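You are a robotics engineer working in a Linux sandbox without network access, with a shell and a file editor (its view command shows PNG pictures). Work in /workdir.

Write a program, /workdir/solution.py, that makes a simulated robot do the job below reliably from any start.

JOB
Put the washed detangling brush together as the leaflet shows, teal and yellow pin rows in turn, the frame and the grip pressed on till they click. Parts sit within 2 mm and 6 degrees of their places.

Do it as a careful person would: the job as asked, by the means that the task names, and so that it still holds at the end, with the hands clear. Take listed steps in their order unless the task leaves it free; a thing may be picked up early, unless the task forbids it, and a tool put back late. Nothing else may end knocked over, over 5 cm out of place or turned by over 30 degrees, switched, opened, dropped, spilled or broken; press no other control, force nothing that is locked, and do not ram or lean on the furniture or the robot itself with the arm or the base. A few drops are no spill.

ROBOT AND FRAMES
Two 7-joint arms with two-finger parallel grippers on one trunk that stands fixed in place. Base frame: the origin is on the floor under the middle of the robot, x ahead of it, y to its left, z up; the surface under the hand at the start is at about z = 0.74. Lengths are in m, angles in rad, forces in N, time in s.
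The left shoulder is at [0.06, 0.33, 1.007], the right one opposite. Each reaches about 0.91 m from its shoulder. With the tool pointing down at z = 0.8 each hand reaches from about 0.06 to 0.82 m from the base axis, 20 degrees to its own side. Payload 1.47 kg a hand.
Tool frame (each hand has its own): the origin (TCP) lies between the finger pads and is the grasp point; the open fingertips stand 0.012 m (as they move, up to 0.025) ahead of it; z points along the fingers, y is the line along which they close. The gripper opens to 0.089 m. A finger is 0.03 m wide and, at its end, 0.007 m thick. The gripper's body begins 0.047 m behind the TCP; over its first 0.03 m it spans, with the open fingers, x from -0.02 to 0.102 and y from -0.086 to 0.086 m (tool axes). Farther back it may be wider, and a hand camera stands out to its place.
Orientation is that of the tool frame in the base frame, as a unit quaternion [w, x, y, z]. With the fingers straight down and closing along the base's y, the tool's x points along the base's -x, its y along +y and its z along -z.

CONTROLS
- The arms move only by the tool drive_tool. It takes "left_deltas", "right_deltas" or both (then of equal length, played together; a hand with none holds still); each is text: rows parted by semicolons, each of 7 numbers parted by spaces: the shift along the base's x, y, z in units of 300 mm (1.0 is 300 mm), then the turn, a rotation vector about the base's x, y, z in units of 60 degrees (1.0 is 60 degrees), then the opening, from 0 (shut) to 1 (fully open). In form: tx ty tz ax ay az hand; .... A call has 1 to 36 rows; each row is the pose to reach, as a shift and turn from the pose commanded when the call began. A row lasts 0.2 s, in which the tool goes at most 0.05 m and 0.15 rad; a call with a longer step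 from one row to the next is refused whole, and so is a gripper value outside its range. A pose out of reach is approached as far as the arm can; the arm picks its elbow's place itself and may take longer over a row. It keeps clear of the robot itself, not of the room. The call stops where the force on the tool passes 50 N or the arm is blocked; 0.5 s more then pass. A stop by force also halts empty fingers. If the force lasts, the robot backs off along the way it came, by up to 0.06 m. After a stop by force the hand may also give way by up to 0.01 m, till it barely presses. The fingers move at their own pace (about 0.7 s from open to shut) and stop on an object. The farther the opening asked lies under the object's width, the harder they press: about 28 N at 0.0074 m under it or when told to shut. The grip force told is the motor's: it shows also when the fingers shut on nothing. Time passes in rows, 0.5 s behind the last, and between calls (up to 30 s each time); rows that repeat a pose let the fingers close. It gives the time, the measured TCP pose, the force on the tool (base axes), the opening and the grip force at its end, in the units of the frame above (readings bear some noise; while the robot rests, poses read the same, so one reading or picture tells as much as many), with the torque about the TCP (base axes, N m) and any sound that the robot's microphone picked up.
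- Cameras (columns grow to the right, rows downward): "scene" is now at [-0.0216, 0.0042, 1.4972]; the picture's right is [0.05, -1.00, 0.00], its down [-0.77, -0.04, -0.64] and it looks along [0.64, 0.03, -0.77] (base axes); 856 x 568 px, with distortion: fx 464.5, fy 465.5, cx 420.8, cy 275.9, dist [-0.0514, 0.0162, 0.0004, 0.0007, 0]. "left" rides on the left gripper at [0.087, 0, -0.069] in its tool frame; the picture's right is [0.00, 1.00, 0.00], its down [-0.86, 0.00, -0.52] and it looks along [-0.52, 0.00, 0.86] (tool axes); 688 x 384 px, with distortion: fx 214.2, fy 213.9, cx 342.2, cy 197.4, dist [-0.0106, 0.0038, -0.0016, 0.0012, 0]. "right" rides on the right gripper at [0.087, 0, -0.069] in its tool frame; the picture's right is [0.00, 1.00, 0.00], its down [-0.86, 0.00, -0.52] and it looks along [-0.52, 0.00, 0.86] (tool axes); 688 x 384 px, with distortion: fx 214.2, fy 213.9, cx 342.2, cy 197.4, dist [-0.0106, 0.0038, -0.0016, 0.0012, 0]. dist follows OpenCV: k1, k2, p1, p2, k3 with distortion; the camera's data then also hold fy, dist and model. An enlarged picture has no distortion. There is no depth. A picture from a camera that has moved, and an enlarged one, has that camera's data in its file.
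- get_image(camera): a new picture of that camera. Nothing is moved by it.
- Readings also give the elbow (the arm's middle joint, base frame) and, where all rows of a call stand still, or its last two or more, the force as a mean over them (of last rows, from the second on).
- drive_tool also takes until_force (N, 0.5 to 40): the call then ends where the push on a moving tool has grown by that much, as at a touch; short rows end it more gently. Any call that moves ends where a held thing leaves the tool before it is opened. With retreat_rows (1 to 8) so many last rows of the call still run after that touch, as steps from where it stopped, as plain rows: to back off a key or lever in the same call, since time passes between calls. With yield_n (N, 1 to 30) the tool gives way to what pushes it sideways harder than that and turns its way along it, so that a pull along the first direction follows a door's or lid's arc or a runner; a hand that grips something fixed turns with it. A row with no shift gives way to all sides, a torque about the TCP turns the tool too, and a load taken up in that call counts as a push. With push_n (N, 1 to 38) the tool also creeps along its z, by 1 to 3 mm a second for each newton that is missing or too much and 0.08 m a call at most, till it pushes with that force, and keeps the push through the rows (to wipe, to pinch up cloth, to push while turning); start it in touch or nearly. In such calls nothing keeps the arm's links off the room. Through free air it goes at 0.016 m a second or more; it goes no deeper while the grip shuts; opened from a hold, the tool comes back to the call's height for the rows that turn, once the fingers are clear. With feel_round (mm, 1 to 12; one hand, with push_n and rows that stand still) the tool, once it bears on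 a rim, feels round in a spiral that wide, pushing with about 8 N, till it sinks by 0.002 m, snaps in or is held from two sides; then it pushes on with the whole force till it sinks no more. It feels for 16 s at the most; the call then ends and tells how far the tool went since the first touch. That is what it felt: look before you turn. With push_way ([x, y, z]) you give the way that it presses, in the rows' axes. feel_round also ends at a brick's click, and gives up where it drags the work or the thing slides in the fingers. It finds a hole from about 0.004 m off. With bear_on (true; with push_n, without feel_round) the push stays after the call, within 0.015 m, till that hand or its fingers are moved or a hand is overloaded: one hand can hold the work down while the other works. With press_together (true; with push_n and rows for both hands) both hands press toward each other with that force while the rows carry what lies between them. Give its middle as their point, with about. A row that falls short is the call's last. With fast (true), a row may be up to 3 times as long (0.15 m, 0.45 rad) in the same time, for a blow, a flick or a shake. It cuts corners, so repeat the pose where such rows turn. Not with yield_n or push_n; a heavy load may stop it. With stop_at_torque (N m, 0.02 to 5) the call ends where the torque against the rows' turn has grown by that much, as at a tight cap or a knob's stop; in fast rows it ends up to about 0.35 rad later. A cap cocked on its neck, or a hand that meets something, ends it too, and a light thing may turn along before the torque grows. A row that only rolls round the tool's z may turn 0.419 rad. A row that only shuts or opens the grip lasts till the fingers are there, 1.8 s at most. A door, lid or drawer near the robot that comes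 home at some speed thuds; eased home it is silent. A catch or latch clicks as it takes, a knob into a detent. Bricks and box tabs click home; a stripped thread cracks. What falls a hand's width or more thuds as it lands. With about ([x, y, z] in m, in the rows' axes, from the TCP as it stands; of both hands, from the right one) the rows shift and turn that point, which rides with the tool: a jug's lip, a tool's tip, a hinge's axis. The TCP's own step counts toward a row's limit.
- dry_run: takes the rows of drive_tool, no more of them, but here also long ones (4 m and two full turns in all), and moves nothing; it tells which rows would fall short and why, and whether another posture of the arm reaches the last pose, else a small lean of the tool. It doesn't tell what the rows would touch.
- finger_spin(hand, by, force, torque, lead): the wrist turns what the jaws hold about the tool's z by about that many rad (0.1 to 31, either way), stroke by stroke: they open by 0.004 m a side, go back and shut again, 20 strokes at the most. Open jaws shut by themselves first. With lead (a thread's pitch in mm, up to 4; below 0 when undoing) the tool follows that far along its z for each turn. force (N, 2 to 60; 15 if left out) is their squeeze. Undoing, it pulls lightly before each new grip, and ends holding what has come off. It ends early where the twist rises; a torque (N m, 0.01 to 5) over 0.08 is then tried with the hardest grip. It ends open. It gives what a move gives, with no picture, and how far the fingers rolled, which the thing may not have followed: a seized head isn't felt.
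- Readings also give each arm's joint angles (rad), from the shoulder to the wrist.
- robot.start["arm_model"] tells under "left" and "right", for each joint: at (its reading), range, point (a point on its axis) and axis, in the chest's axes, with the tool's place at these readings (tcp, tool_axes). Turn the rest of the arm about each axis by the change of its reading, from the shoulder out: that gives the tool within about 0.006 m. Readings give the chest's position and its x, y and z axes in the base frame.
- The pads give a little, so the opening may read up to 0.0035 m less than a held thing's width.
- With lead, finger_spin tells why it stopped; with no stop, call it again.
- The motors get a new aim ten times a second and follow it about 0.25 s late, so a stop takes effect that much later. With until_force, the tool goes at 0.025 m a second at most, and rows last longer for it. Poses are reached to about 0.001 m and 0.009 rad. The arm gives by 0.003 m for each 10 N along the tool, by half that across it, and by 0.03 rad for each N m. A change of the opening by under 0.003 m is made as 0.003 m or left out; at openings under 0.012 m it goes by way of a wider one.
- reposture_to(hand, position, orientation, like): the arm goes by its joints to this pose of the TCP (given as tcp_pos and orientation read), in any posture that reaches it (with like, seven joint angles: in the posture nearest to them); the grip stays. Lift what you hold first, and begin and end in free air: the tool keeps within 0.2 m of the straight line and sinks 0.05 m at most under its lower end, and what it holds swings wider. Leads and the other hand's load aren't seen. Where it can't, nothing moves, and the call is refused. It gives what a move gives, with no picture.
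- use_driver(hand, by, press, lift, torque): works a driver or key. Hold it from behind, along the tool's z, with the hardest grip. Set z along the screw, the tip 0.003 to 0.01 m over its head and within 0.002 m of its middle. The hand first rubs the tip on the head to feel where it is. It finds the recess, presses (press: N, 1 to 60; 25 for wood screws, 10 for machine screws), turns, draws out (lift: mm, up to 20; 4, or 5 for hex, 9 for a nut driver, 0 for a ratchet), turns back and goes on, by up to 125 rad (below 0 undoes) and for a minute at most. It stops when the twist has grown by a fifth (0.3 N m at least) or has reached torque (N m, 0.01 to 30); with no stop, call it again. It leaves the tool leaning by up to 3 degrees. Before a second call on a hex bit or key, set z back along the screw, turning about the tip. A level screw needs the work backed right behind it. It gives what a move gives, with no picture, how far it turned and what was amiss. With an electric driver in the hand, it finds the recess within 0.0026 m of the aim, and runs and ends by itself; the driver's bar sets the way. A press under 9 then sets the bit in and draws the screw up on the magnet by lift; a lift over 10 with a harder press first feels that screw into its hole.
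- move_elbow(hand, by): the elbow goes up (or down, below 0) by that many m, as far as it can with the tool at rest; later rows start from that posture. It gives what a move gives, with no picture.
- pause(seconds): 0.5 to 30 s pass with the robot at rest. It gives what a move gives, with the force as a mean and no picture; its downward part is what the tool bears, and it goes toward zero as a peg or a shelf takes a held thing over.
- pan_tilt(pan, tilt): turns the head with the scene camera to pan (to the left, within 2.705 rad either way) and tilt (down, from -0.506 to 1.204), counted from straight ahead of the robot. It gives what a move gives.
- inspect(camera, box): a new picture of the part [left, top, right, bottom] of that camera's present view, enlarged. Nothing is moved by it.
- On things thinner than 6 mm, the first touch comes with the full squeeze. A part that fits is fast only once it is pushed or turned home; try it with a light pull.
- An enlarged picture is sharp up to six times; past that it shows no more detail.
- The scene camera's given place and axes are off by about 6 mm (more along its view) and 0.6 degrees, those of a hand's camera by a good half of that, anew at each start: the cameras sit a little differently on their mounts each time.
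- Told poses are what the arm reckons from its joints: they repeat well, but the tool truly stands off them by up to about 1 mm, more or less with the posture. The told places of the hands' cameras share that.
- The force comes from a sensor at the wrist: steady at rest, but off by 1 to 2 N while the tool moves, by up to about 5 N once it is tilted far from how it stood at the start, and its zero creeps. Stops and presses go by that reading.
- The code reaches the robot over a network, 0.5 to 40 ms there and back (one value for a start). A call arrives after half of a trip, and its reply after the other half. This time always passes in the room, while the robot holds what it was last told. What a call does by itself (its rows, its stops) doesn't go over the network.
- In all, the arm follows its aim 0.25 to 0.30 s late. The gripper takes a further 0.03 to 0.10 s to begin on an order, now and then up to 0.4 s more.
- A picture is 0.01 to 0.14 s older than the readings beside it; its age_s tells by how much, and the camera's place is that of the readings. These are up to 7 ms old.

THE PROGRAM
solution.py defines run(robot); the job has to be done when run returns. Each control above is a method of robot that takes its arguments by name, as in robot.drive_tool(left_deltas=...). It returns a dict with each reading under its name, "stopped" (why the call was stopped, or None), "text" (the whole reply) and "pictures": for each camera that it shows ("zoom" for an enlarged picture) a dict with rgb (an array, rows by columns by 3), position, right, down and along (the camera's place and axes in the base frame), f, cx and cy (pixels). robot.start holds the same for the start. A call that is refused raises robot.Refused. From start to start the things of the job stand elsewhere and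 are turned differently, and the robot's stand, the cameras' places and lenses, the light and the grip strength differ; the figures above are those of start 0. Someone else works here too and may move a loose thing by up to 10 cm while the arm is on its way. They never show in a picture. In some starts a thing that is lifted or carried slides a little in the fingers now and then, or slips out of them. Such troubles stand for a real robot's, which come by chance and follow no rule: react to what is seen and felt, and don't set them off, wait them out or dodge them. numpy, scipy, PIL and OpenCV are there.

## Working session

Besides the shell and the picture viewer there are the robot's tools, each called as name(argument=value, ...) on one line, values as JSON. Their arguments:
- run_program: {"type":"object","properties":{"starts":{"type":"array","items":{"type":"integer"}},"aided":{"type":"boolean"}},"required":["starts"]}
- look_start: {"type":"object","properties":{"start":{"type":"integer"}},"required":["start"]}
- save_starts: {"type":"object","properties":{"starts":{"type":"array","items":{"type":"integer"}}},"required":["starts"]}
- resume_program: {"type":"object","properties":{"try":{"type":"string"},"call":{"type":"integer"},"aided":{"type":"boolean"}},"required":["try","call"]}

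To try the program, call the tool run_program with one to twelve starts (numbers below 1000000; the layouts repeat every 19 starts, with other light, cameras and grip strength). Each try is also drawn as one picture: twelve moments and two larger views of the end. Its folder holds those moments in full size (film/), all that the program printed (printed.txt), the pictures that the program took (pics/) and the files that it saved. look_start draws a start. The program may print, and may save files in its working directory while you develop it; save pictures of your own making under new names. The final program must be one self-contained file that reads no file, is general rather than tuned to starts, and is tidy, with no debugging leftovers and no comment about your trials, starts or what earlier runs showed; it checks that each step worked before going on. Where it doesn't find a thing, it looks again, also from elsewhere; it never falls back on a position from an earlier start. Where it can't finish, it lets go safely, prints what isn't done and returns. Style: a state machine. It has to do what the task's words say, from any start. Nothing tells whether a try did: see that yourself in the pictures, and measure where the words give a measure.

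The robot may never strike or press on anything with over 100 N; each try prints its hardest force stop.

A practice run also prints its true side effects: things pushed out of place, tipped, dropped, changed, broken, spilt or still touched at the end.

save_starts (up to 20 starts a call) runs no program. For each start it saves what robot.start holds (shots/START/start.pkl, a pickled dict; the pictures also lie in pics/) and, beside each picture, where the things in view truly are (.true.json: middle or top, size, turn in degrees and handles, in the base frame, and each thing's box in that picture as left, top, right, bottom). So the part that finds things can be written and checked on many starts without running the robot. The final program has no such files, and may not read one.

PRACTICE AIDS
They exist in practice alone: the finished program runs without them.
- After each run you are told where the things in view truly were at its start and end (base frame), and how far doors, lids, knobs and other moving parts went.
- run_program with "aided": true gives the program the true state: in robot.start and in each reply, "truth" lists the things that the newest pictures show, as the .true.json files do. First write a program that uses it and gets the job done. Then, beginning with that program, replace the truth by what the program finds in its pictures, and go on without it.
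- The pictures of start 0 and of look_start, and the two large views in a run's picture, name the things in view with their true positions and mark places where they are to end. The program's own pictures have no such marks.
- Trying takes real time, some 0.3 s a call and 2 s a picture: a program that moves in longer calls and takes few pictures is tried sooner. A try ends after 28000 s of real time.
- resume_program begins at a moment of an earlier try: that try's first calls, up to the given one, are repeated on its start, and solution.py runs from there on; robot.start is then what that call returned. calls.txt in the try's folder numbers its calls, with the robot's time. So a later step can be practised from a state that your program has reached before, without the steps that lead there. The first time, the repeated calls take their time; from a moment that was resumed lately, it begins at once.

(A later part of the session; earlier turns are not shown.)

```bash
cd /workdir; wc -l src/*.py; cat build.sh
```

```text
  259 src/a_shapes.py
  446 src/b_vision.py
  229 src/c_hand.py
  447 src/d_job.py
  121 src/z_dev.py
 1502 total
#!/bin/sh
cd /workdir
cat src/a_shapes.py src/b_vision.py src/c_hand.py src/d_job.py > solution.py
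if [ "$1" = dev ]; then
  python3 - <<'PY'
import re,os
job=open('src/d_job.py').read(); names=re.findall(r"    def (\w+)\(self\):", job[job.index("# ---- states"):])
dev=open("src/z_dev.py").read().replace("STATE_NAMES",repr(names)).replace("ONLY_LIST",repr(os.environ.get("ONLY","").split()))
open('solution.py','a').write(dev)
PY
fi
python3 -c "import solution" && wc -l solution.py
```

```bash
cd /workdir; cat src/a_shapes.py
```

```text
"""Puts the detangling brush together as its leaflet shows.

The back is carried to a free place that both arms reach; then follow the pad,
the teal rows, the yellow rows, the frame and the grip. Each part is measured by
fitting an edge model to hand-camera pictures: where it lies, in the fingers
above its place, and once more when it has been let go.
"""
from contextlib import suppress

import cv2
import numpy as np
from scipy.optimize import least_squares
from scipy.spatial.transform import Rotation

MM = 0.001
DEG = np.pi / 180
TABLE = 0.74
BOARD = TABLE + 8 * MM
UP = np.array([0.0, 0.0, 1.0])
inverse = np.linalg.inv
length = np.linalg.norm


# ---------------------------------------------------------------- poses (4 x 4)

def unit(v):
    return v / np.maximum(length(v, axis=-1, keepdims=True), 1e-12)


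def shift(x=0.0, y=0.0, z=0.0):
    pose = np.eye(4)
    pose[:3, 3] = x, y, z
    return pose


def turn(x=0.0, y=0.0, z=0.0):
    """The pose that turns by the given rotation vector."""
    pose = np.eye(4)
    pose[:3, :3] = cv2.Rodrigues(np.array([x, y, z], float))[0]
    return pose


def motion(six):
    return shift(*six[:3]) @ turn(*six[3:])


def six_of(pose):
    """Shift and rotation vector of a pose."""
    return np.r_[pose[:3, 3], Rotation.from_matrix(pose[:3, :3]).as_rotvec()]


def apply(pose, points):
    return np.asarray(points) @ pose[:3, :3].T + pose[:3, 3]


def wrap(angle):
    return (angle + np.pi) % (2 * np.pi) - np.pi


def heading(pose):
    return np.arctan2(pose[1, 0], pose[0, 0])


def lean(pose):
    """The angle between a pose's z and the z of the frame it is given in."""
    return np.arccos(np.clip(pose[2, 2], -1, 1))


def levelled(pose):
    return shift(*pose[:3, 3]) @ turn(z=heading(pose))


HALF_TURN = turn(z=np.pi)
DOWN = turn(y=np.pi)


# ---------------------------------------------------------------- shapes

def ring(size_x, size_y, z, radius=0.0, at=(0, 0), facets=4):
    """A (rounded) rectangle at height z, anticlockwise, in mm."""
    arc = np.arange(facets + 1) / facets if radius else [0]
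    points = [(sx * (size_x / 2 - radius) + radius * np.cos(np.pi / 2 * (k + a)),
               sy * (size_y / 2 - radius) + radius * np.sin(np.pi / 2 * (k + a)), z)
              for k, (sx, sy) in enumerate([(1, 1), (-1, 1), (-1, -1), (1, -1)]) for a in arc]
    return np.array(points) + [*at, 0]


def disc(diameter, z, x):
    a = np.arange(6) * np.pi / 3
    return np.c_[x + diameter / 2 * np.cos(a), diameter / 2 * np.sin(a), np.full(6, z)]


class Shape:
    """Points on a part's edges, triangles that hide things, and convex lumps for its outline."""

    def __init__(self):
        self.edges, self.triangles, self.lumps = [], [], []

    def wall(self, rings, before=None, after=None, smooth=False):
        """The wall through the rings; before and after are the normals of the faces at its ends."""
        rings = [r * MM for r in rings]
        normals = []
        for a, b in zip(rings, rings[1:]):
            a2, b2 = np.roll(a, -1, 0), np.roll(b, -1, 0)
            n = unit(np.cross(a2 - b, b2 - a))
            normals.append(n)
            self.triangles += [*np.stack([a, a2, b2], 1), *np.stack([a, b2, b], 1)]
            self.edges += [(*edge, smooth) for edge in zip(a, b, np.roll(n, 1, 0), n)]
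        ends = [None if n is None else np.tile(n, (len(rings[0]), 1)) for n in (before, after)]
        for r, n1, n2 in zip(rings, [ends[0]] + normals, normals + [ends[1]]):
            if n1 is not None and n2 is not None:
                self.edges += [(*edge, False) for edge in zip(r, np.roll(r, -1, 0), n1, n2)]

    def face(self, outline):
        self.triangles += [outline[[0, i, i + 1]] * MM for i in range(1, len(outline) - 1)]

    def lump(self, rings, before=-UP, after=UP, hollow=False, smooth=False):
        self.wall(rings, before, after, smooth)
        self.lumps.append(np.vstack(rings) * MM)
        if not hollow:
            self.face(rings[0][::-1])
            self.face(rings[-1])

    def finish(self, spacing):
        self.triangles = np.array(self.triangles)
        a, b, n1, n2, smooth = map(np.array, zip(*self.edges))
        counts = np.floor(length(b - a, axis=1) / (spacing * MM) + 0.2).astype(int)
        i = np.repeat(np.arange(len(a)), counts)
        along = np.concatenate([(np.arange(c) + 0.5) / c for c in counts if c])
        self.points = a[i] + (b - a)[i] * along[:, None]
        self.directions, self.normals = unit(b - a)[i], (n1[i], n2[i])
        self.sharp = ((n1 * n2).sum(1) < 0.85)[i] & ~smooth[i]
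        self.vertices = np.vstack(self.lumps)
        self.middle = (self.vertices.min(0) + self.vertices.max(0)) / 2
        self.size = np.ptp(self.vertices, axis=0)
        return self


SLOT_PITCH = 13
RECESS_X = 113.4


def back_shape():
    s = Shape()
    s.lump([ring(111, 59, 0, 8), ring(112, 60, 15, 8)], hollow=True)
    s.wall([ring(101.4, 51.4, 15), ring(99, 49, 13.8), ring(99, 49, 8)], UP, UP)
    handle = np.array([(56, -16, 0), (155, -11.5, 0), (163.4, -7, 0), (163.4, 7, 0), (155, 11.5, 0), (56, 16, 0)])
    s.lump([handle - np.sign(handle) * (0, 0.5, 0), handle + 14.9 * UP], hollow=True)
    at = (RECESS_X, 0)
    s.wall([ring(72.4, 16.4, 14.9, at=at), ring(70, 14, 13.7, at=at), ring(70, 14, 8, at=at)], UP)
    for k in (-1, 1):
        s.face(ring(102, 4.3, 15, at=(0, k * 27.85)))
        s.face(ring(5.3, 50, 15, at=(k * 53.35, 0)))
        s.face(ring(100, 3.3, 14.9, at=(106, k * 9.85)))
    s.face(ring(21, 29, 14.9, at=(66.5, 0)))
    s.face(ring(10, 17, 14.9, at=(154.6, 0)))
    return s.finish(2.0)


def pad_shape():
    s = Shape()
    s.lump([ring(95.4, 45.4, 0), ring(98, 48, 1.3), ring(98, 48, 11)], hollow=True)
    for k in range(-3, 4):
        at = (k * SLOT_PITCH, 0)
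        s.wall([ring(7.6, 44.7, 11, at=at), ring(5.6, 42.7, 10, at=at), ring(5.6, 42.7, 3, at=at)], UP)
    for k in range(8):
        s.face(ring(5.4, 48, 11, at=((k - 3.5) * SLOT_PITCH, 0)))
    for k in (-1, 1):
        s.face(ring(98, 1.65, 11, at=(0, k * 23.17)))
    return s.finish(2.0)


def row_shape(height):
    s = Shape()
    s.lump([ring(42, 5, 0), ring(42, 5, 8)])
    for at in ((-15.8, 0), (15.8, 0)):
        s.lump([ring(2.6, 4.5, 8, at=at), ring(2.6, 4.5, height - 1.7, at=at), ring(2.2, 2.5, height, at=at)], None)
    for x in 5.2 * np.arange(-2, 3):
        s.lump([disc(3.0, 8, x), disc(2.15, height - 3.2, x)], None, None, smooth=True)
        s.lump([disc(2.8, height - 3.1, x), disc(2.8, height - 0.7, x)], None, smooth=True)
    return s.finish(1.0)


def frame_shape():
    s = Shape()
    s.lump([ring(112, 60, 0, 8), ring(112, 60, 9, 8)], hollow=True)
    s.wall([ring(92.4, 37.7, 9), ring(92.4, 37.7, 5)], UP, -UP)
    for k in (-1, 1):
        s.face(ring(98, 11.1, 9, at=(0, k * 24.4)))
        s.face(ring(9.8, 48, 9, at=(k * 51.1, 0)))
    return s.finish(2.0)


def grip_shape():
    s = Shape()
    s.lump([ring(69, 10.8, 0), ring(69, 13.5, 1.35), ring(69, 13.5, 8)], after=None)
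    s.lump([ring(69, 13.5, 8, 3.6, facets=2), ring(69, 13.5, 13, 3.6, facets=2),
            ring(63.1, 7.6, 16, 2.8, facets=2)], before=None)
    return s.finish(1.0)


def tip_reach(gap):
    """How far the fingertips stand ahead of the TCP at an opening."""
    return np.sqrt(0.055 ** 2 - (gap / 2 - 0.009) ** 2) - 0.030


def fingers_shape(gap):
    """Both fingers with their links, in the tool frame; a narrow gap is too dark to see into."""
    s = Shape()
    tip, inner = tip_reach(gap) / MM, gap / 2 / MM
    for k in (-1, 1):
        for wide, near, far, top, end in ((31, 0, 8, 45, 0), (28, 6, 16, 50, 11), (28, 8, 34, 70, 34)):
            at = (0, k * (inner + (near + far) / 2))
            s.lump([ring(wide, far - near, tip - top, at=at), ring(wide, far - near, tip - end, at=at)])
    if gap < 0.01:
        s.lump([ring(28, 2 * inner + 2, tip - 45), ring(28, 2 * inner + 2, tip - 1)])
    return s.finish(10.0)


UPRIGHT, ON_SIDE, ON_HEAD = np.eye(4), turn(x=np.pi / 2), turn(x=np.pi)


class Kind:
    """A kind of part. Its frame lies in the middle of its underside, with x along its length.

    side: the hand that takes it if it can; bite: how far (mm) the fingers reach down its sides;
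    depth: how far (mm) it sinks into its place; attitudes: the ways it may lie;
    grasp_x: where (mm) along its length it is taken.
    """

    def __init__(self, name, shape, colour, side, bite, depth=0.0, attitudes=(UPRIGHT,), grasp_x=0.0):
        self.name, self.shape, self.colour, self.side, self.attitudes = name, shape, colour, side, attitudes
        self.bite, self.depth, self.grasp_x = bite * MM, depth * MM, grasp_x * MM
        self.height = shape.size[2]

    def middle(self, pose):
        return apply(pose, self.shape.middle)

    def corners(self, pose, margin=0.0):
        signs = np.array([(x, y, z) for x in (-1, 1) for y in (-1, 1) for z in (-1, 1)])
        return apply(pose, self.shape.middle + signs * (self.shape.size / 2 + margin))

    def resting(self, attitude, yaw, xy, support):
        """The pose of this part lying on a level support, with its middle at xy."""
        pose = turn(z=yaw) @ attitude @ shift(*-self.shape.middle)
        return shift(*xy, support - self.corners(pose)[:, 2].min()) @ pose

    def turned_over(self, pose):
        return pose @ shift(*self.shape.middle) @ ON_HEAD @ shift(*-self.shape.middle)


LEFT, RIGHT = 1, -1
BACK = Kind("brush back", back_shape(), "purple", LEFT, 10, grasp_x=28)
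PAD = Kind("slotted pad", pad_shape(), None, LEFT, 5.5, 7)
TEAL_ROW = Kind("teal pin row", row_shape(31), "teal", RIGHT, 12, 8, (UPRIGHT, ON_SIDE), grasp_x=8)
YELLOW_ROW = Kind("yellow pin row", row_shape(24), "yellow", RIGHT, 7.8, 8, (UPRIGHT, ON_SIDE), grasp_x=8)
FRAME = Kind("frame", frame_shape(), None, LEFT, 7, 4)
GRIP = Kind("handle grip", grip_shape(), "teal", LEFT, 8, 7, (UPRIGHT, ON_SIDE, ON_HEAD))
ROWS = (TEAL_ROW, YELLOW_ROW)
```

```bash
cd /workdir; cat src/b_vision.py
```

```text
# ---------------------------------------------------------------- pictures

def disc_kernel(radius):
    size = 2 * max(1, int(round(radius))) + 1
    return cv2.getStructuringElement(cv2.MORPH_ELLIPSE, (size, size))


def camera_pose(picture):
    u, _, v = np.linalg.svd(np.array([picture["right"], picture["down"], picture["along"]]).T)
    pose = shift(*picture["position"])
    pose[:3, :3] = u @ v
    return pose


def box_around(picture, pose, points):
    """The part of a camera's view that holds the points."""
    local = apply(inverse(pose), points)
    u = local[:, :2] / np.maximum(local[:, 2:], 0.02) * picture["f"] + [picture["cx"], picture["cy"]]
    size = np.array(picture["rgb"].shape[1::-1])
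    low = np.clip(u.min(0) - 2, 0, size - 40)
    high = np.clip(u.max(0) + 2, low + 40, size)
    return [int(v) for v in (*low, *high)]


GREY = (0.0, 0.11, -0.1)


def is_neutral(tones):
    """Tones are the logarithms of green, of red over green and of blue over green."""
    return (np.abs(tones - GREY)[..., 1:] < 0.2).all(-1)


def grown(strong, weak):
    """A colour's mask with the paler parts that touch it, as under glare."""
    _, labels = cv2.connectedComponents((strong | weak).view(np.uint8))
    return np.isin(labels, np.unique(labels[strong]))


class View:
    """An enlarged picture. Things in it are pairs of a shape and its pose in the base frame."""

    def __init__(self, picture, correction=np.eye(4), fingers=()):
        self.told = camera_pose(picture)
        self.pose = self.told @ correction
        self.to_camera = inverse(self.pose)
        self.f, self.centre = picture["f"], np.array([picture["cx"], picture["cy"]])
        self.fingers = list(fingers)
        self.image = cv2.GaussianBlur(picture["rgb"].astype(np.float32), (0, 0), 0.8)
        self.size = np.array(self.image.shape[1::-1])
        red, green, blue = np.log(self.image + 4).transpose(2, 0, 1)
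        red, blue, lit = red - green, blue - green, self.image.max(2) > 22
        self.tones = np.stack([green, red, blue], -1)
        neutral = is_neutral(self.tones) & (green > np.median(green))
        _, grey_red, grey_blue = np.median(self.tones[neutral], 0) if neutral.mean() > 0.02 else GREY
        coarse = np.clip(self.tones[::4, ::4] * 60 + 128, 0, 255).astype(np.uint8)
        self.around = (cv2.resize(cv2.medianBlur(coarse, 21), tuple(self.size)) - 128.0) / 60
        self.masks = {"purple": grown(lit & (blue > 0.2) & (red > 0.15), (blue > grey_blue + 0.13) & (red > grey_red)),
                      "teal": grown(lit & (red < -0.3) & (blue > -0.5), lit & (red < grey_red - 0.25)),
                      "yellow": grown(lit & (blue < -1.05), lit & (blue < np.minimum(2.2 * self.around[..., 2], -0.4) - 0.2))}
        self.gates = {name: cv2.dilate(mask.astype(np.float32), disc_kernel(2)) for name, mask in self.masks.items()}

    def project(self, local):
        return local[..., :2] / np.maximum(local[..., 2:], 0.01) * self.f + self.centre

    def pixels(self, points):
        return self.project(apply(self.to_camera, points))

    def point(self, pixel, z):
        ray = self.pose[:3, :3] @ np.r_[(pixel - self.centre) / self.f, 1]
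        return self.pose[:3, 3] + ray * (z - self.pose[2, 3]) / min(ray[2], -0.05)

    def moved_along_sight(self, point, rise):
        """The shift that changes a point's height but not its place in the picture."""
        return shift(*self.point(self.pixels(point), point[2] + rise) - point)

    def scale(self, point):
        """Pixels to the metre at a point."""
        return self.f / max(apply(self.to_camera, point)[2], 0.03)

    def paint(self, things, origin=(0, 0), size=None):
        """The outlines of things, as a mask of the picture or of a window in it."""
        canvas = np.zeros(tuple((self.size if size is None else size)[::-1]), np.uint8)
        for shape, pose in things:
            local = self.to_camera @ pose
            for lump in shape.lumps:
                u = np.clip(self.project(apply(local, lump)) - origin, -9000, 9000)
                cv2.fillConvexPoly(canvas, cv2.convexHull((u * 16).astype(np.int32)), 1, shift=4)
        return canvas.view(bool)

    def hidden(self, local, things):
        """Which of the points (camera frame) lie behind one of the things."""
        result = np.zeros(len(local), bool)
        nearer = local * (1 - 0.4 * MM / length(local, axis=1))[:, None]
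        for shape, pose in things:
            a, b, c = apply(self.to_camera @ pose, shape.triangles).transpose(1, 0, 2)
            normal = np.cross(b - a, c - a)
            offset = (normal * a).sum(1)
            a, b, c, normal, offset = (v[offset < 0] for v in (a, b, c, normal, offset))
            behind = nearer @ normal.T < offset
            for p, q in ((a, b), (b, c), (c, a)):
                behind &= nearer @ np.cross(p, q).T <= 0
            result |= behind.any(1)
        return result

    def edge_points(self, shape, pose, others):
        """The numbers of those edge points of a shape that the picture should show."""
        to_camera = self.to_camera @ pose
        local = apply(to_camera, shape.points)
        first, second = (((n @ to_camera[:3, :3].T) * unit(local)).sum(1) < -0.02 for n in shape.normals)
        u = self.project(local)
        inside = (u > 4).all(1) & (u < self.size - 5).all(1)
        shown = np.flatnonzero(inside & ((first != second) | (first & second & shape.sharp)))
        return shown[~self.hidden(local[shown], [(shape, pose), *others, *self.fingers])]

    def steps_across(self, u, normals, span, colour):
        """Places and strengths of the changes in colour along short lines through the pixels u."""
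        across, along = np.arange(-span - 2.0, span + 3), np.arange(-2.0, 3)
        line = u[:, None] + across[None, :, None] * normals[:, None]
        grid = line[:, :, None] + along[:, None] * (normals @ [[0, 1], [-1, 0]])[:, None, None]
        grid = grid.reshape(len(u), -1, 2).astype(np.float32)
        colours = cv2.remap(self.image, grid, None, cv2.INTER_LINEAR, borderMode=cv2.BORDER_REPLICATE)
        colours = colours.reshape(len(u), len(across), len(along), 3).mean(2)
        slope = length(colours[:, 2:] - colours[:, :-2], axis=2)
        before, here, after = slope[:, :-2], slope[:, 1:-1], slope[:, 2:]
        peak = (here > before) & (here >= after)
        places = across[2:-2] + peak * 0.5 * (before - after) / np.minimum(before - 2 * here + after, -1e-6)
        noise = 3 * np.percentile(slope, 25) + 0.5
        strength = peak * np.maximum(here - noise, 0)
        strength = strength / (strength + noise)
        if colour:
            strength *= cv2.remap(self.gates[colour], line[:, 2:-2].astype(np.float32), None, cv2.INTER_LINEAR)
        return places, strength


class Sighting:
    """A part fitted to a view. support: the share of its edges found; cover: of its outline in its colour."""

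    def __init__(self, kind, pose, support=0.0, cover=0.0):
        self.kind, self.pose, self.support, self.cover = kind, pose, support, cover

    @property
    def score(self):
        return self.support * self.cover

    @property
    def likely(self):
        return self.support > (0.25 if self.kind.colour else 0.5) and self.cover > 0.75

    @property
    def good(self):
        return self.support > (0.45 if self.kind.colour else 0.5) and self.cover > 0.5


class Slack:
    """How far a part may be from a guess: in mm along and across an axis, in degrees about it and off it."""

    def __init__(self, along, across, about, off, axis=UP):
        self.along, self.across, self.about, self.off, self.axis = along, across, about, off, axis

    def spread(self, pose):
        """The same, for the part's own three shifts and three turns."""
        share = (self.axis @ pose[:3, :3]) ** 2
        return np.r_[MM * (self.along * share + self.across * (1 - share)),
                     DEG * (self.about * share + self.off * (1 - share))]


def fit(view, kind, guess, slack, others=(), blur=2.0, start=np.zeros(6)):
    """Fits a part's edges to a view. others may hide it; blur: how far (mm) the edges are sought at first."""
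    shape, spread = kind.shape, slack.spread(guess)
    to_middle = shift(*shape.middle)
    offset, support = start, 0.0
    pose = guess @ to_middle @ motion(offset) @ inverse(to_middle)
    for width in [w for w in (4, 3, 2, 1.4, 1.0, 0.7, 0.5, 0.35, 0.25, 0.18) if w <= blur]:
        shown = view.edge_points(shape, pose, others)
        if len(shown) < 25:
            return Sighting(kind, guess)
        to_camera = view.to_camera @ pose
        local = apply(to_camera, shape.points[shown])
        u = view.project(local)
        ahead = view.project(local + 1e-4 * shape.directions[shown] @ to_camera[:3, :3].T)
        normals = unit(ahead - u) @ [[0, 1], [-1, 0]]
        sigma = max(0.7, width * MM * view.scale(kind.middle(pose)))
        places, strength = view.steps_across(u, normals, int(3 * sigma) + 4, kind.colour)
        pull = np.c_[normals * view.f, -(normals * (u - view.centre)).sum(1)] / local[:, 2:] @ to_camera[:3, :3]
        jacobian = np.c_[pull, np.cross(shape.points[shown] - shape.middle, pull)] * spread
        step = np.zeros(6)
        for _ in range(10):
            weights = strength * np.exp(-0.5 * ((places - (jacobian @ step)[:, None]) / sigma) ** 2)
            total = weights.sum(1)
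            aims = (weights * places).sum(1) / np.maximum(total, 1e-9)
            trust = total / (total + 0.15) / sigma ** 2 * min(1.0, 12 / width / len(shown))
            step = np.linalg.solve(jacobian.T @ (jacobian * trust[:, None]) + np.eye(6),
                                   jacobian.T @ (trust * aims) - offset / spread)
        offset = offset + step * spread
        pose = guess @ to_middle @ motion(offset) @ inverse(to_middle)
        support = np.minimum(total / 0.3, 1).mean()
    return Sighting(kind, pose, support, colour_cover(view, kind, pose, others))


def colour_cover(view, kind, pose, others):
    """The share of a coloured part's unhidden outline that has its colour."""
    if not kind.colour:
        return 1.0
    rows, columns = np.nonzero(view.paint([(kind.shape, pose)]))
    rows, columns = rows[::1 + len(rows) // 500], columns[::1 + len(rows) // 500]
    if not len(rows):
        return 0.0
    top = apply(view.to_camera @ pose, kind.shape.middle + UP * (kind.height / 2 - 6 * MM * (kind is BACK)))
    normal = (view.to_camera @ pose)[:3, 2]
    rays = np.c_[(np.c_[columns, rows] - view.centre) / view.f, np.ones(len(rows))]
    local = rays * np.clip((top @ normal) / (rays @ normal - 1e-9), top[2] - 0.06, top[2] + 0.06)[:, None]
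    free = ~view.hidden(local, [*others, *view.fingers])
    if kind is BACK:
        free &= ~view.paint(others)[rows, columns]
    return view.gates[kind.colour][rows, columns][free].mean() if free.any() else 0.0


def best_of(sightings):
    return max(sightings, key=lambda s: s.score)


def measure(view, kind, guess, slack, others=()):
    """The best of several fits that start from different sides of the guess."""
    spread = slack.spread(guess)
    loose = np.flatnonzero(spread > np.repeat([1.6 * MM, 3.5 * DEG], 3))
    starts = [np.zeros(6)] + [k * spread * np.eye(6)[i] for i in loose for k in (-1, 1)]
    best = best_of([fit(view, kind, guess, slack, others, 0.7)]
                   + [fit(view, kind, guess, slack, others, 2.0, start) for start in starts])
    if kind is PAD:
        slot_off = best_of(fit(view, kind, best.pose @ shift(k * SLOT_PITCH * MM), slack, others, 1.0) for k in (-1, 1))
        if slot_off.score > best.score + 0.02:
            return slot_off
    return best


# ---------------------------------------------------------------- finding parts

def blobs(view, mask, join):
    """The separate patches of a mask, as arrays of pixels."""
    joined = cv2.dilate(mask.astype(np.uint8), disc_kernel(join))
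    count, labels = cv2.connectedComponents(joined)
    patches = [np.argwhere(mask & (labels == i))[:, ::-1] for i in range(1, count)]
    return [patch for patch in patches if len(patch) > 5]


def covered(view, known):
    """The pixels in which no loose part is looked for: those of the fingers and of the known upper parts."""
    things = [thing for thing in known if thing[0] not in (BACK.shape, PAD.shape)]
    margin = view.scale(view.point(view.size / 2, BOARD)) * MM
    return cv2.dilate(view.paint([*things, *view.fingers]).view(np.uint8), disc_kernel(margin)).view(bool)


def outline_guesses(view, kind, known, carried=()):
    """For each patch of a part's colour: the poses whose outlines match it best, one for each attitude.

    known: things whose place in the picture is left out; carried: things on the part, in its frame.
    """
    scale = view.scale(view.point(view.size / 2, BOARD))
    blocked = covered(view, known)
    support = TABLE if kind is BACK else BOARD
    found = []
    for patch in blobs(view, view.masks[kind.colour] & ~blocked, scale * (4 if kind is BACK else 1.2) * MM):
        place = view.point(patch.mean(0), support + kind.height / 2)
        extent = length(kind.shape.size) * view.scale(place)
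        if not 0.3 * extent < length(np.ptp(patch, axis=0)) < 1.6 * extent:
            continue
        low = np.maximum(patch.mean(0) - 0.8 * extent, 0).astype(int)
        high = np.minimum(patch.mean(0) + 0.8 * extent, view.size).astype(int)
        target = np.zeros(blocked.shape, bool)
        target[patch[:, 1], patch[:, 0]] = True
        window = np.s_[low[1]:high[1], low[0]:high[0]]
        target, free = target[window], ~blocked[window]

        def match(attitude, yaw):
            pose, overlap = kind.resting(attitude, yaw, place[:2], support), 0.0
            for last in (False, True):
                drawn = view.paint([(kind.shape, pose)], low, high - low) & free
                if carried:
                    drawn &= ~view.paint([(shape, pose @ on) for shape, on in carried], low, high - low)
                m = cv2.moments(drawn.view(np.uint8), True)
                if not m["m00"]:
                    break
                overlap = np.count_nonzero(drawn & target) / np.count_nonzero(drawn | target)
                middle = low + np.array([m["m10"], m["m01"]]) / m["m00"]
                pose = shift(*(place - view.point(middle, place[2]))) @ pose
            return overlap, yaw, pose

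        options = []
        for attitude in kind.attitudes:
            whole = 360 if kind is BACK or attitude is ON_SIDE else 180
            yaw = max((match(attitude, y * DEG) for y in range(0, whole, 10)), key=lambda m: m[0])[1]
            overlap, _, pose = max((match(attitude, yaw + y * DEG) for y in range(-6, 7, 2)), key=lambda m: m[0])
            options.append((overlap, pose))
        top = max(overlap for overlap, _ in options)
        if top > 0.4:
            found.append((top, [pose for overlap, pose in options if overlap > 0.8 * top]))
    return sorted(found, key=lambda f: -f[0])


class Plan:
    """A view redrawn as seen from straight above; rows run along x, columns along y."""

    def __init__(self, view, low, high, z, cell):
        self.low, self.cell = np.array(low), cell
        x, y = np.meshgrid(*(np.arange(a, b, cell) for a, b in zip(low, high)), indexing="ij")
        self.places = np.stack([x, y], -1)
        self.grid = view.pixels(np.stack([x, y, np.full_like(x, z)], -1)).astype(np.float32)
        self.tones = cv2.remap(view.tones, self.grid, None, cv2.INTER_LINEAR, borderMode=cv2.BORDER_REPLICATE)
        self.seen = self.of(~view.paint(view.fingers))

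    def of(self, mask):
        return cv2.remap(mask.view(np.uint8), self.grid, None, cv2.INTER_NEAREST).view(bool)

    def cells(self, places):
        index = np.round((np.asarray(places)[..., :2] - self.low) / self.cell).astype(int)
        index = np.clip(index, 0, np.array(self.seen.shape) - 1)
        return index[..., 0], index[..., 1]

    def matches(self, features, template, apart):
        """The three best places (score, xy, yaw) of a template, a function of the part's own x and y in mm."""
        reach = int(0.07 / self.cell)
        x, y = np.mgrid[-reach:reach + 1, -reach:reach + 1] * self.cell / MM
        best, yaws = np.full(self.seen.shape, -1.0), np.zeros(self.seen.shape)
        for yaw in np.arange(0, 180, 4) * DEG:
            kernel = template(x * np.cos(yaw) + y * np.sin(yaw), y * np.cos(yaw) - x * np.sin(yaw)).astype(np.float32)
            kernel = np.where(kernel > 0, kernel / kernel[kernel > 0].sum(), kernel / -kernel[kernel < 0].sum())
            for feature in features:
                score = cv2.filter2D((feature * self.seen).astype(np.float32), -1, kernel)
                yaws[score > best] = yaw
                best = np.maximum(best, score)
        found = []
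        for _ in range(3):
            i = np.unravel_index(best.argmax(), best.shape)
            found.append((best[i], self.places[i], yaws[i]))
            best[length(self.places - self.places[i], axis=-1) < apart] = -1
        return found


def pad_template(x, y):
    slot = (np.abs(x - SLOT_PITCH * np.round(x / SLOT_PITCH)) < 3.1) & (np.abs(x) < 45) & (np.abs(y) < 21.5)
    return ((np.abs(x) < 49) & (np.abs(y) < 24)) - 2.0 * slot


def frame_template(x, y):
    outside, inside = np.maximum(np.abs(x) - 56, np.abs(y) - 30), np.maximum(np.abs(x) - 46, np.abs(y) - 19)
    return 2.0 * ((outside < 0) & (inside > 0)) - ((outside < 8) & (inside > -8))


def pattern_guesses(view, kind, low, high, cell, apart):
    """Poses of the pad, by its stripes, or of the frame, a grey ring on wood or on the lighter table."""
    support = BOARD if kind is PAD else BOARD + 7 * MM
    plan = Plan(view, low, high, support + kind.height, cell)
    light = plan.tones[..., 0]
    neutral = is_neutral(plan.tones)
    if kind is PAD:
        stripes = np.clip((light - cv2.GaussianBlur(light, (0, 0), 5 * MM / cell)) / 0.3, -0.5, 0.5)
        found = plan.matches([stripes], pad_template, apart)
    else:
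        darker = cv2.morphologyEx(light, cv2.MORPH_CLOSE, disc_kernel(14 * MM / cell)) - light > 0.18
        found = plan.matches([neutral, neutral & darker], frame_template, apart)
    return [(score, [kind.resting(UPRIGHT, yaw, xy, support)]) for score, xy, yaw in found if score > 0.1]


def variants(view, kind, pose):
    """Other poses that a view may take for this one: turned over, at another level, or resting on an edge."""
    poses = [pose, kind.turned_over(pose)] if kind is GRIP else [pose]
    levels = [view.moved_along_sight(kind.middle(pose), z * MM) for z in ((-6, 6) if kind is BACK else (-8, 10))]
    poses += [level @ p for p in poses for level in levels]
    if not kind.colour:
        for tilt in ((9, 0), (-9, 0), (0, 8), (0, -8)):
            poses.append(pose @ shift(z=kind.height) @ turn(*np.multiply(tilt, DEG)) @ shift(z=-kind.height))
    return poses


def spots(view, kind, known, low, high, cell):
    """Places between low and high where a view may show a part of this kind, the likeliest first."""
    if kind.colour:
        _, red, blue = view.tones.transpose(2, 0, 1)
        _, red_around, blue_around = view.around.transpose(2, 0, 1)
        diluted = {"teal": (red < np.minimum(red_around - 0.22, 0.03)) & (blue > -0.6),
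                   "yellow": blue < np.minimum(blue_around - 0.25, -0.7), "purple": False}[kind.colour]
        mask = (view.masks[kind.colour] | diluted) & (view.image.max(2) > 22) & ~covered(view, known)
        rated = []
        for patch in blobs(view, mask, 2):
            place = view.point(patch.mean(0), BOARD + kind.height / 2)
            outline = np.array([view.point(u, place[2])[:2] for u in cv2.convexHull(patch.astype(np.int32))[:, 0]])
            extent = max(cv2.minAreaRect(outline.astype(np.float32))[1]) / length(kind.shape.size)
            if 0.3 < extent < 1.8:
                rated.append((abs(np.log(extent)) + 2 * max(0, -kind.side * place[1]), place))
        places = [place for _, place in sorted(rated, key=lambda r: r[0])]
    else:
        places = [poses[0][:3, 3] for _, poses in pattern_guesses(view, kind, low, high, cell, 0.05)]
    return [p for p in places if (p[:2] > low).all() and (p[:2] < high).all()]


def detect(view, kind, near, known=(), carried=()):
    """All parts of a kind that a hand's view shows."""
    if kind.colour:
        guesses = outline_guesses(view, kind, known, carried)
    else:
        guesses = pattern_guesses(view, kind, near[:2] - 0.12, near[:2] + 0.12, 1.25 * MM, 0.008)
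    sightings = []
    for _, poses in guesses:
        others = [*known, *[(shape, poses[0] @ on) for shape, on in carried]]
        poses = [variant for pose in poses for variant in variants(view, kind, pose)]
        rough = best_of(fit(view, kind, pose, Slack(1.5, 8, 6, 1), others) for pose in poses)
        sightings.append(measure(view, kind, rough.pose, Slack(3, 5, 3, 2), others))
    sightings = sorted((s for s in sightings if s.likely), key=lambda s: -s.score)
    return sightings if kind in ROWS else sightings[:1]


class Survey:
    """What the head camera shows of the table: where parts may lie, free places, and how far back it is clear."""

    LOW, HIGH, CELL = (0.15, -0.6), (1.0, 0.85), 2 * MM

    def __init__(self, view):
        self.view = view
        self.plan = plan = Plan(view, self.LOW, self.HIGH, TABLE, self.CELL)
        light = cv2.GaussianBlur(plan.tones[..., 0], (0, 0), 1)
        marks = cv2.morphologyEx(light, cv2.MORPH_BLACKHAT, disc_kernel(4)) > 0.11
        neutral = is_neutral(cv2.GaussianBlur(plan.tones, (0, 0), 1)) & plan.seen
        bare = neutral & ~marks & (light > np.median(light[neutral]) - 0.8)
        self.clearance = cv2.distanceTransform(np.pad(bare, 1).view(np.uint8), cv2.DIST_L2, 5)[1:-1, 1:-1] * self.CELL
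        wood = (plan.tones[..., 2] < np.median(plan.tones[..., 2][neutral]) - 0.25) & (plan.tones[..., 1] > 0)
        count, labels = cv2.connectedComponents(cv2.morphologyEx(wood.view(np.uint8), cv2.MORPH_OPEN, disc_kernel(5)))
        patches = [plan.places[labels == i].astype(np.float32) for i in range(1, count)]
        boards = [p for p in patches if all(0.2 < side < 0.4 for side in cv2.minAreaRect(p)[1])]
        self.far = max((board[:, 0].max() for board in boards), default=0.85)

    def overreach(self, points):
        """How far any of the points reaches behind the parts boards, where the leaflet leans."""
        return max(0.0, (points[:, 0] - self.far - 0.2 * np.maximum(points[:, 2] - TABLE, 0)).max())

    def spots(self, kind, known):
        return spots(self.view, kind, known, self.LOW, (self.far + 0.03, self.HIGH[1]), self.CELL)

    def free_place(self, wish, offsets, room, avoid=()):
        """The place nearest the wish with bare table round each offset, clear of the points to avoid."""
        places = self.plan.places[::4, ::4].reshape(-1, 2)
        clear = np.min([self.clearance[self.plan.cells(places + offset)] for offset in offsets], axis=0)
        for point in avoid:
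            clear = np.minimum(clear, length(places - point[:2], axis=1) - 0.04)
        return places[np.argmin(length(places - wish, axis=1) + 20 * np.maximum(room - clear, 0))]
```

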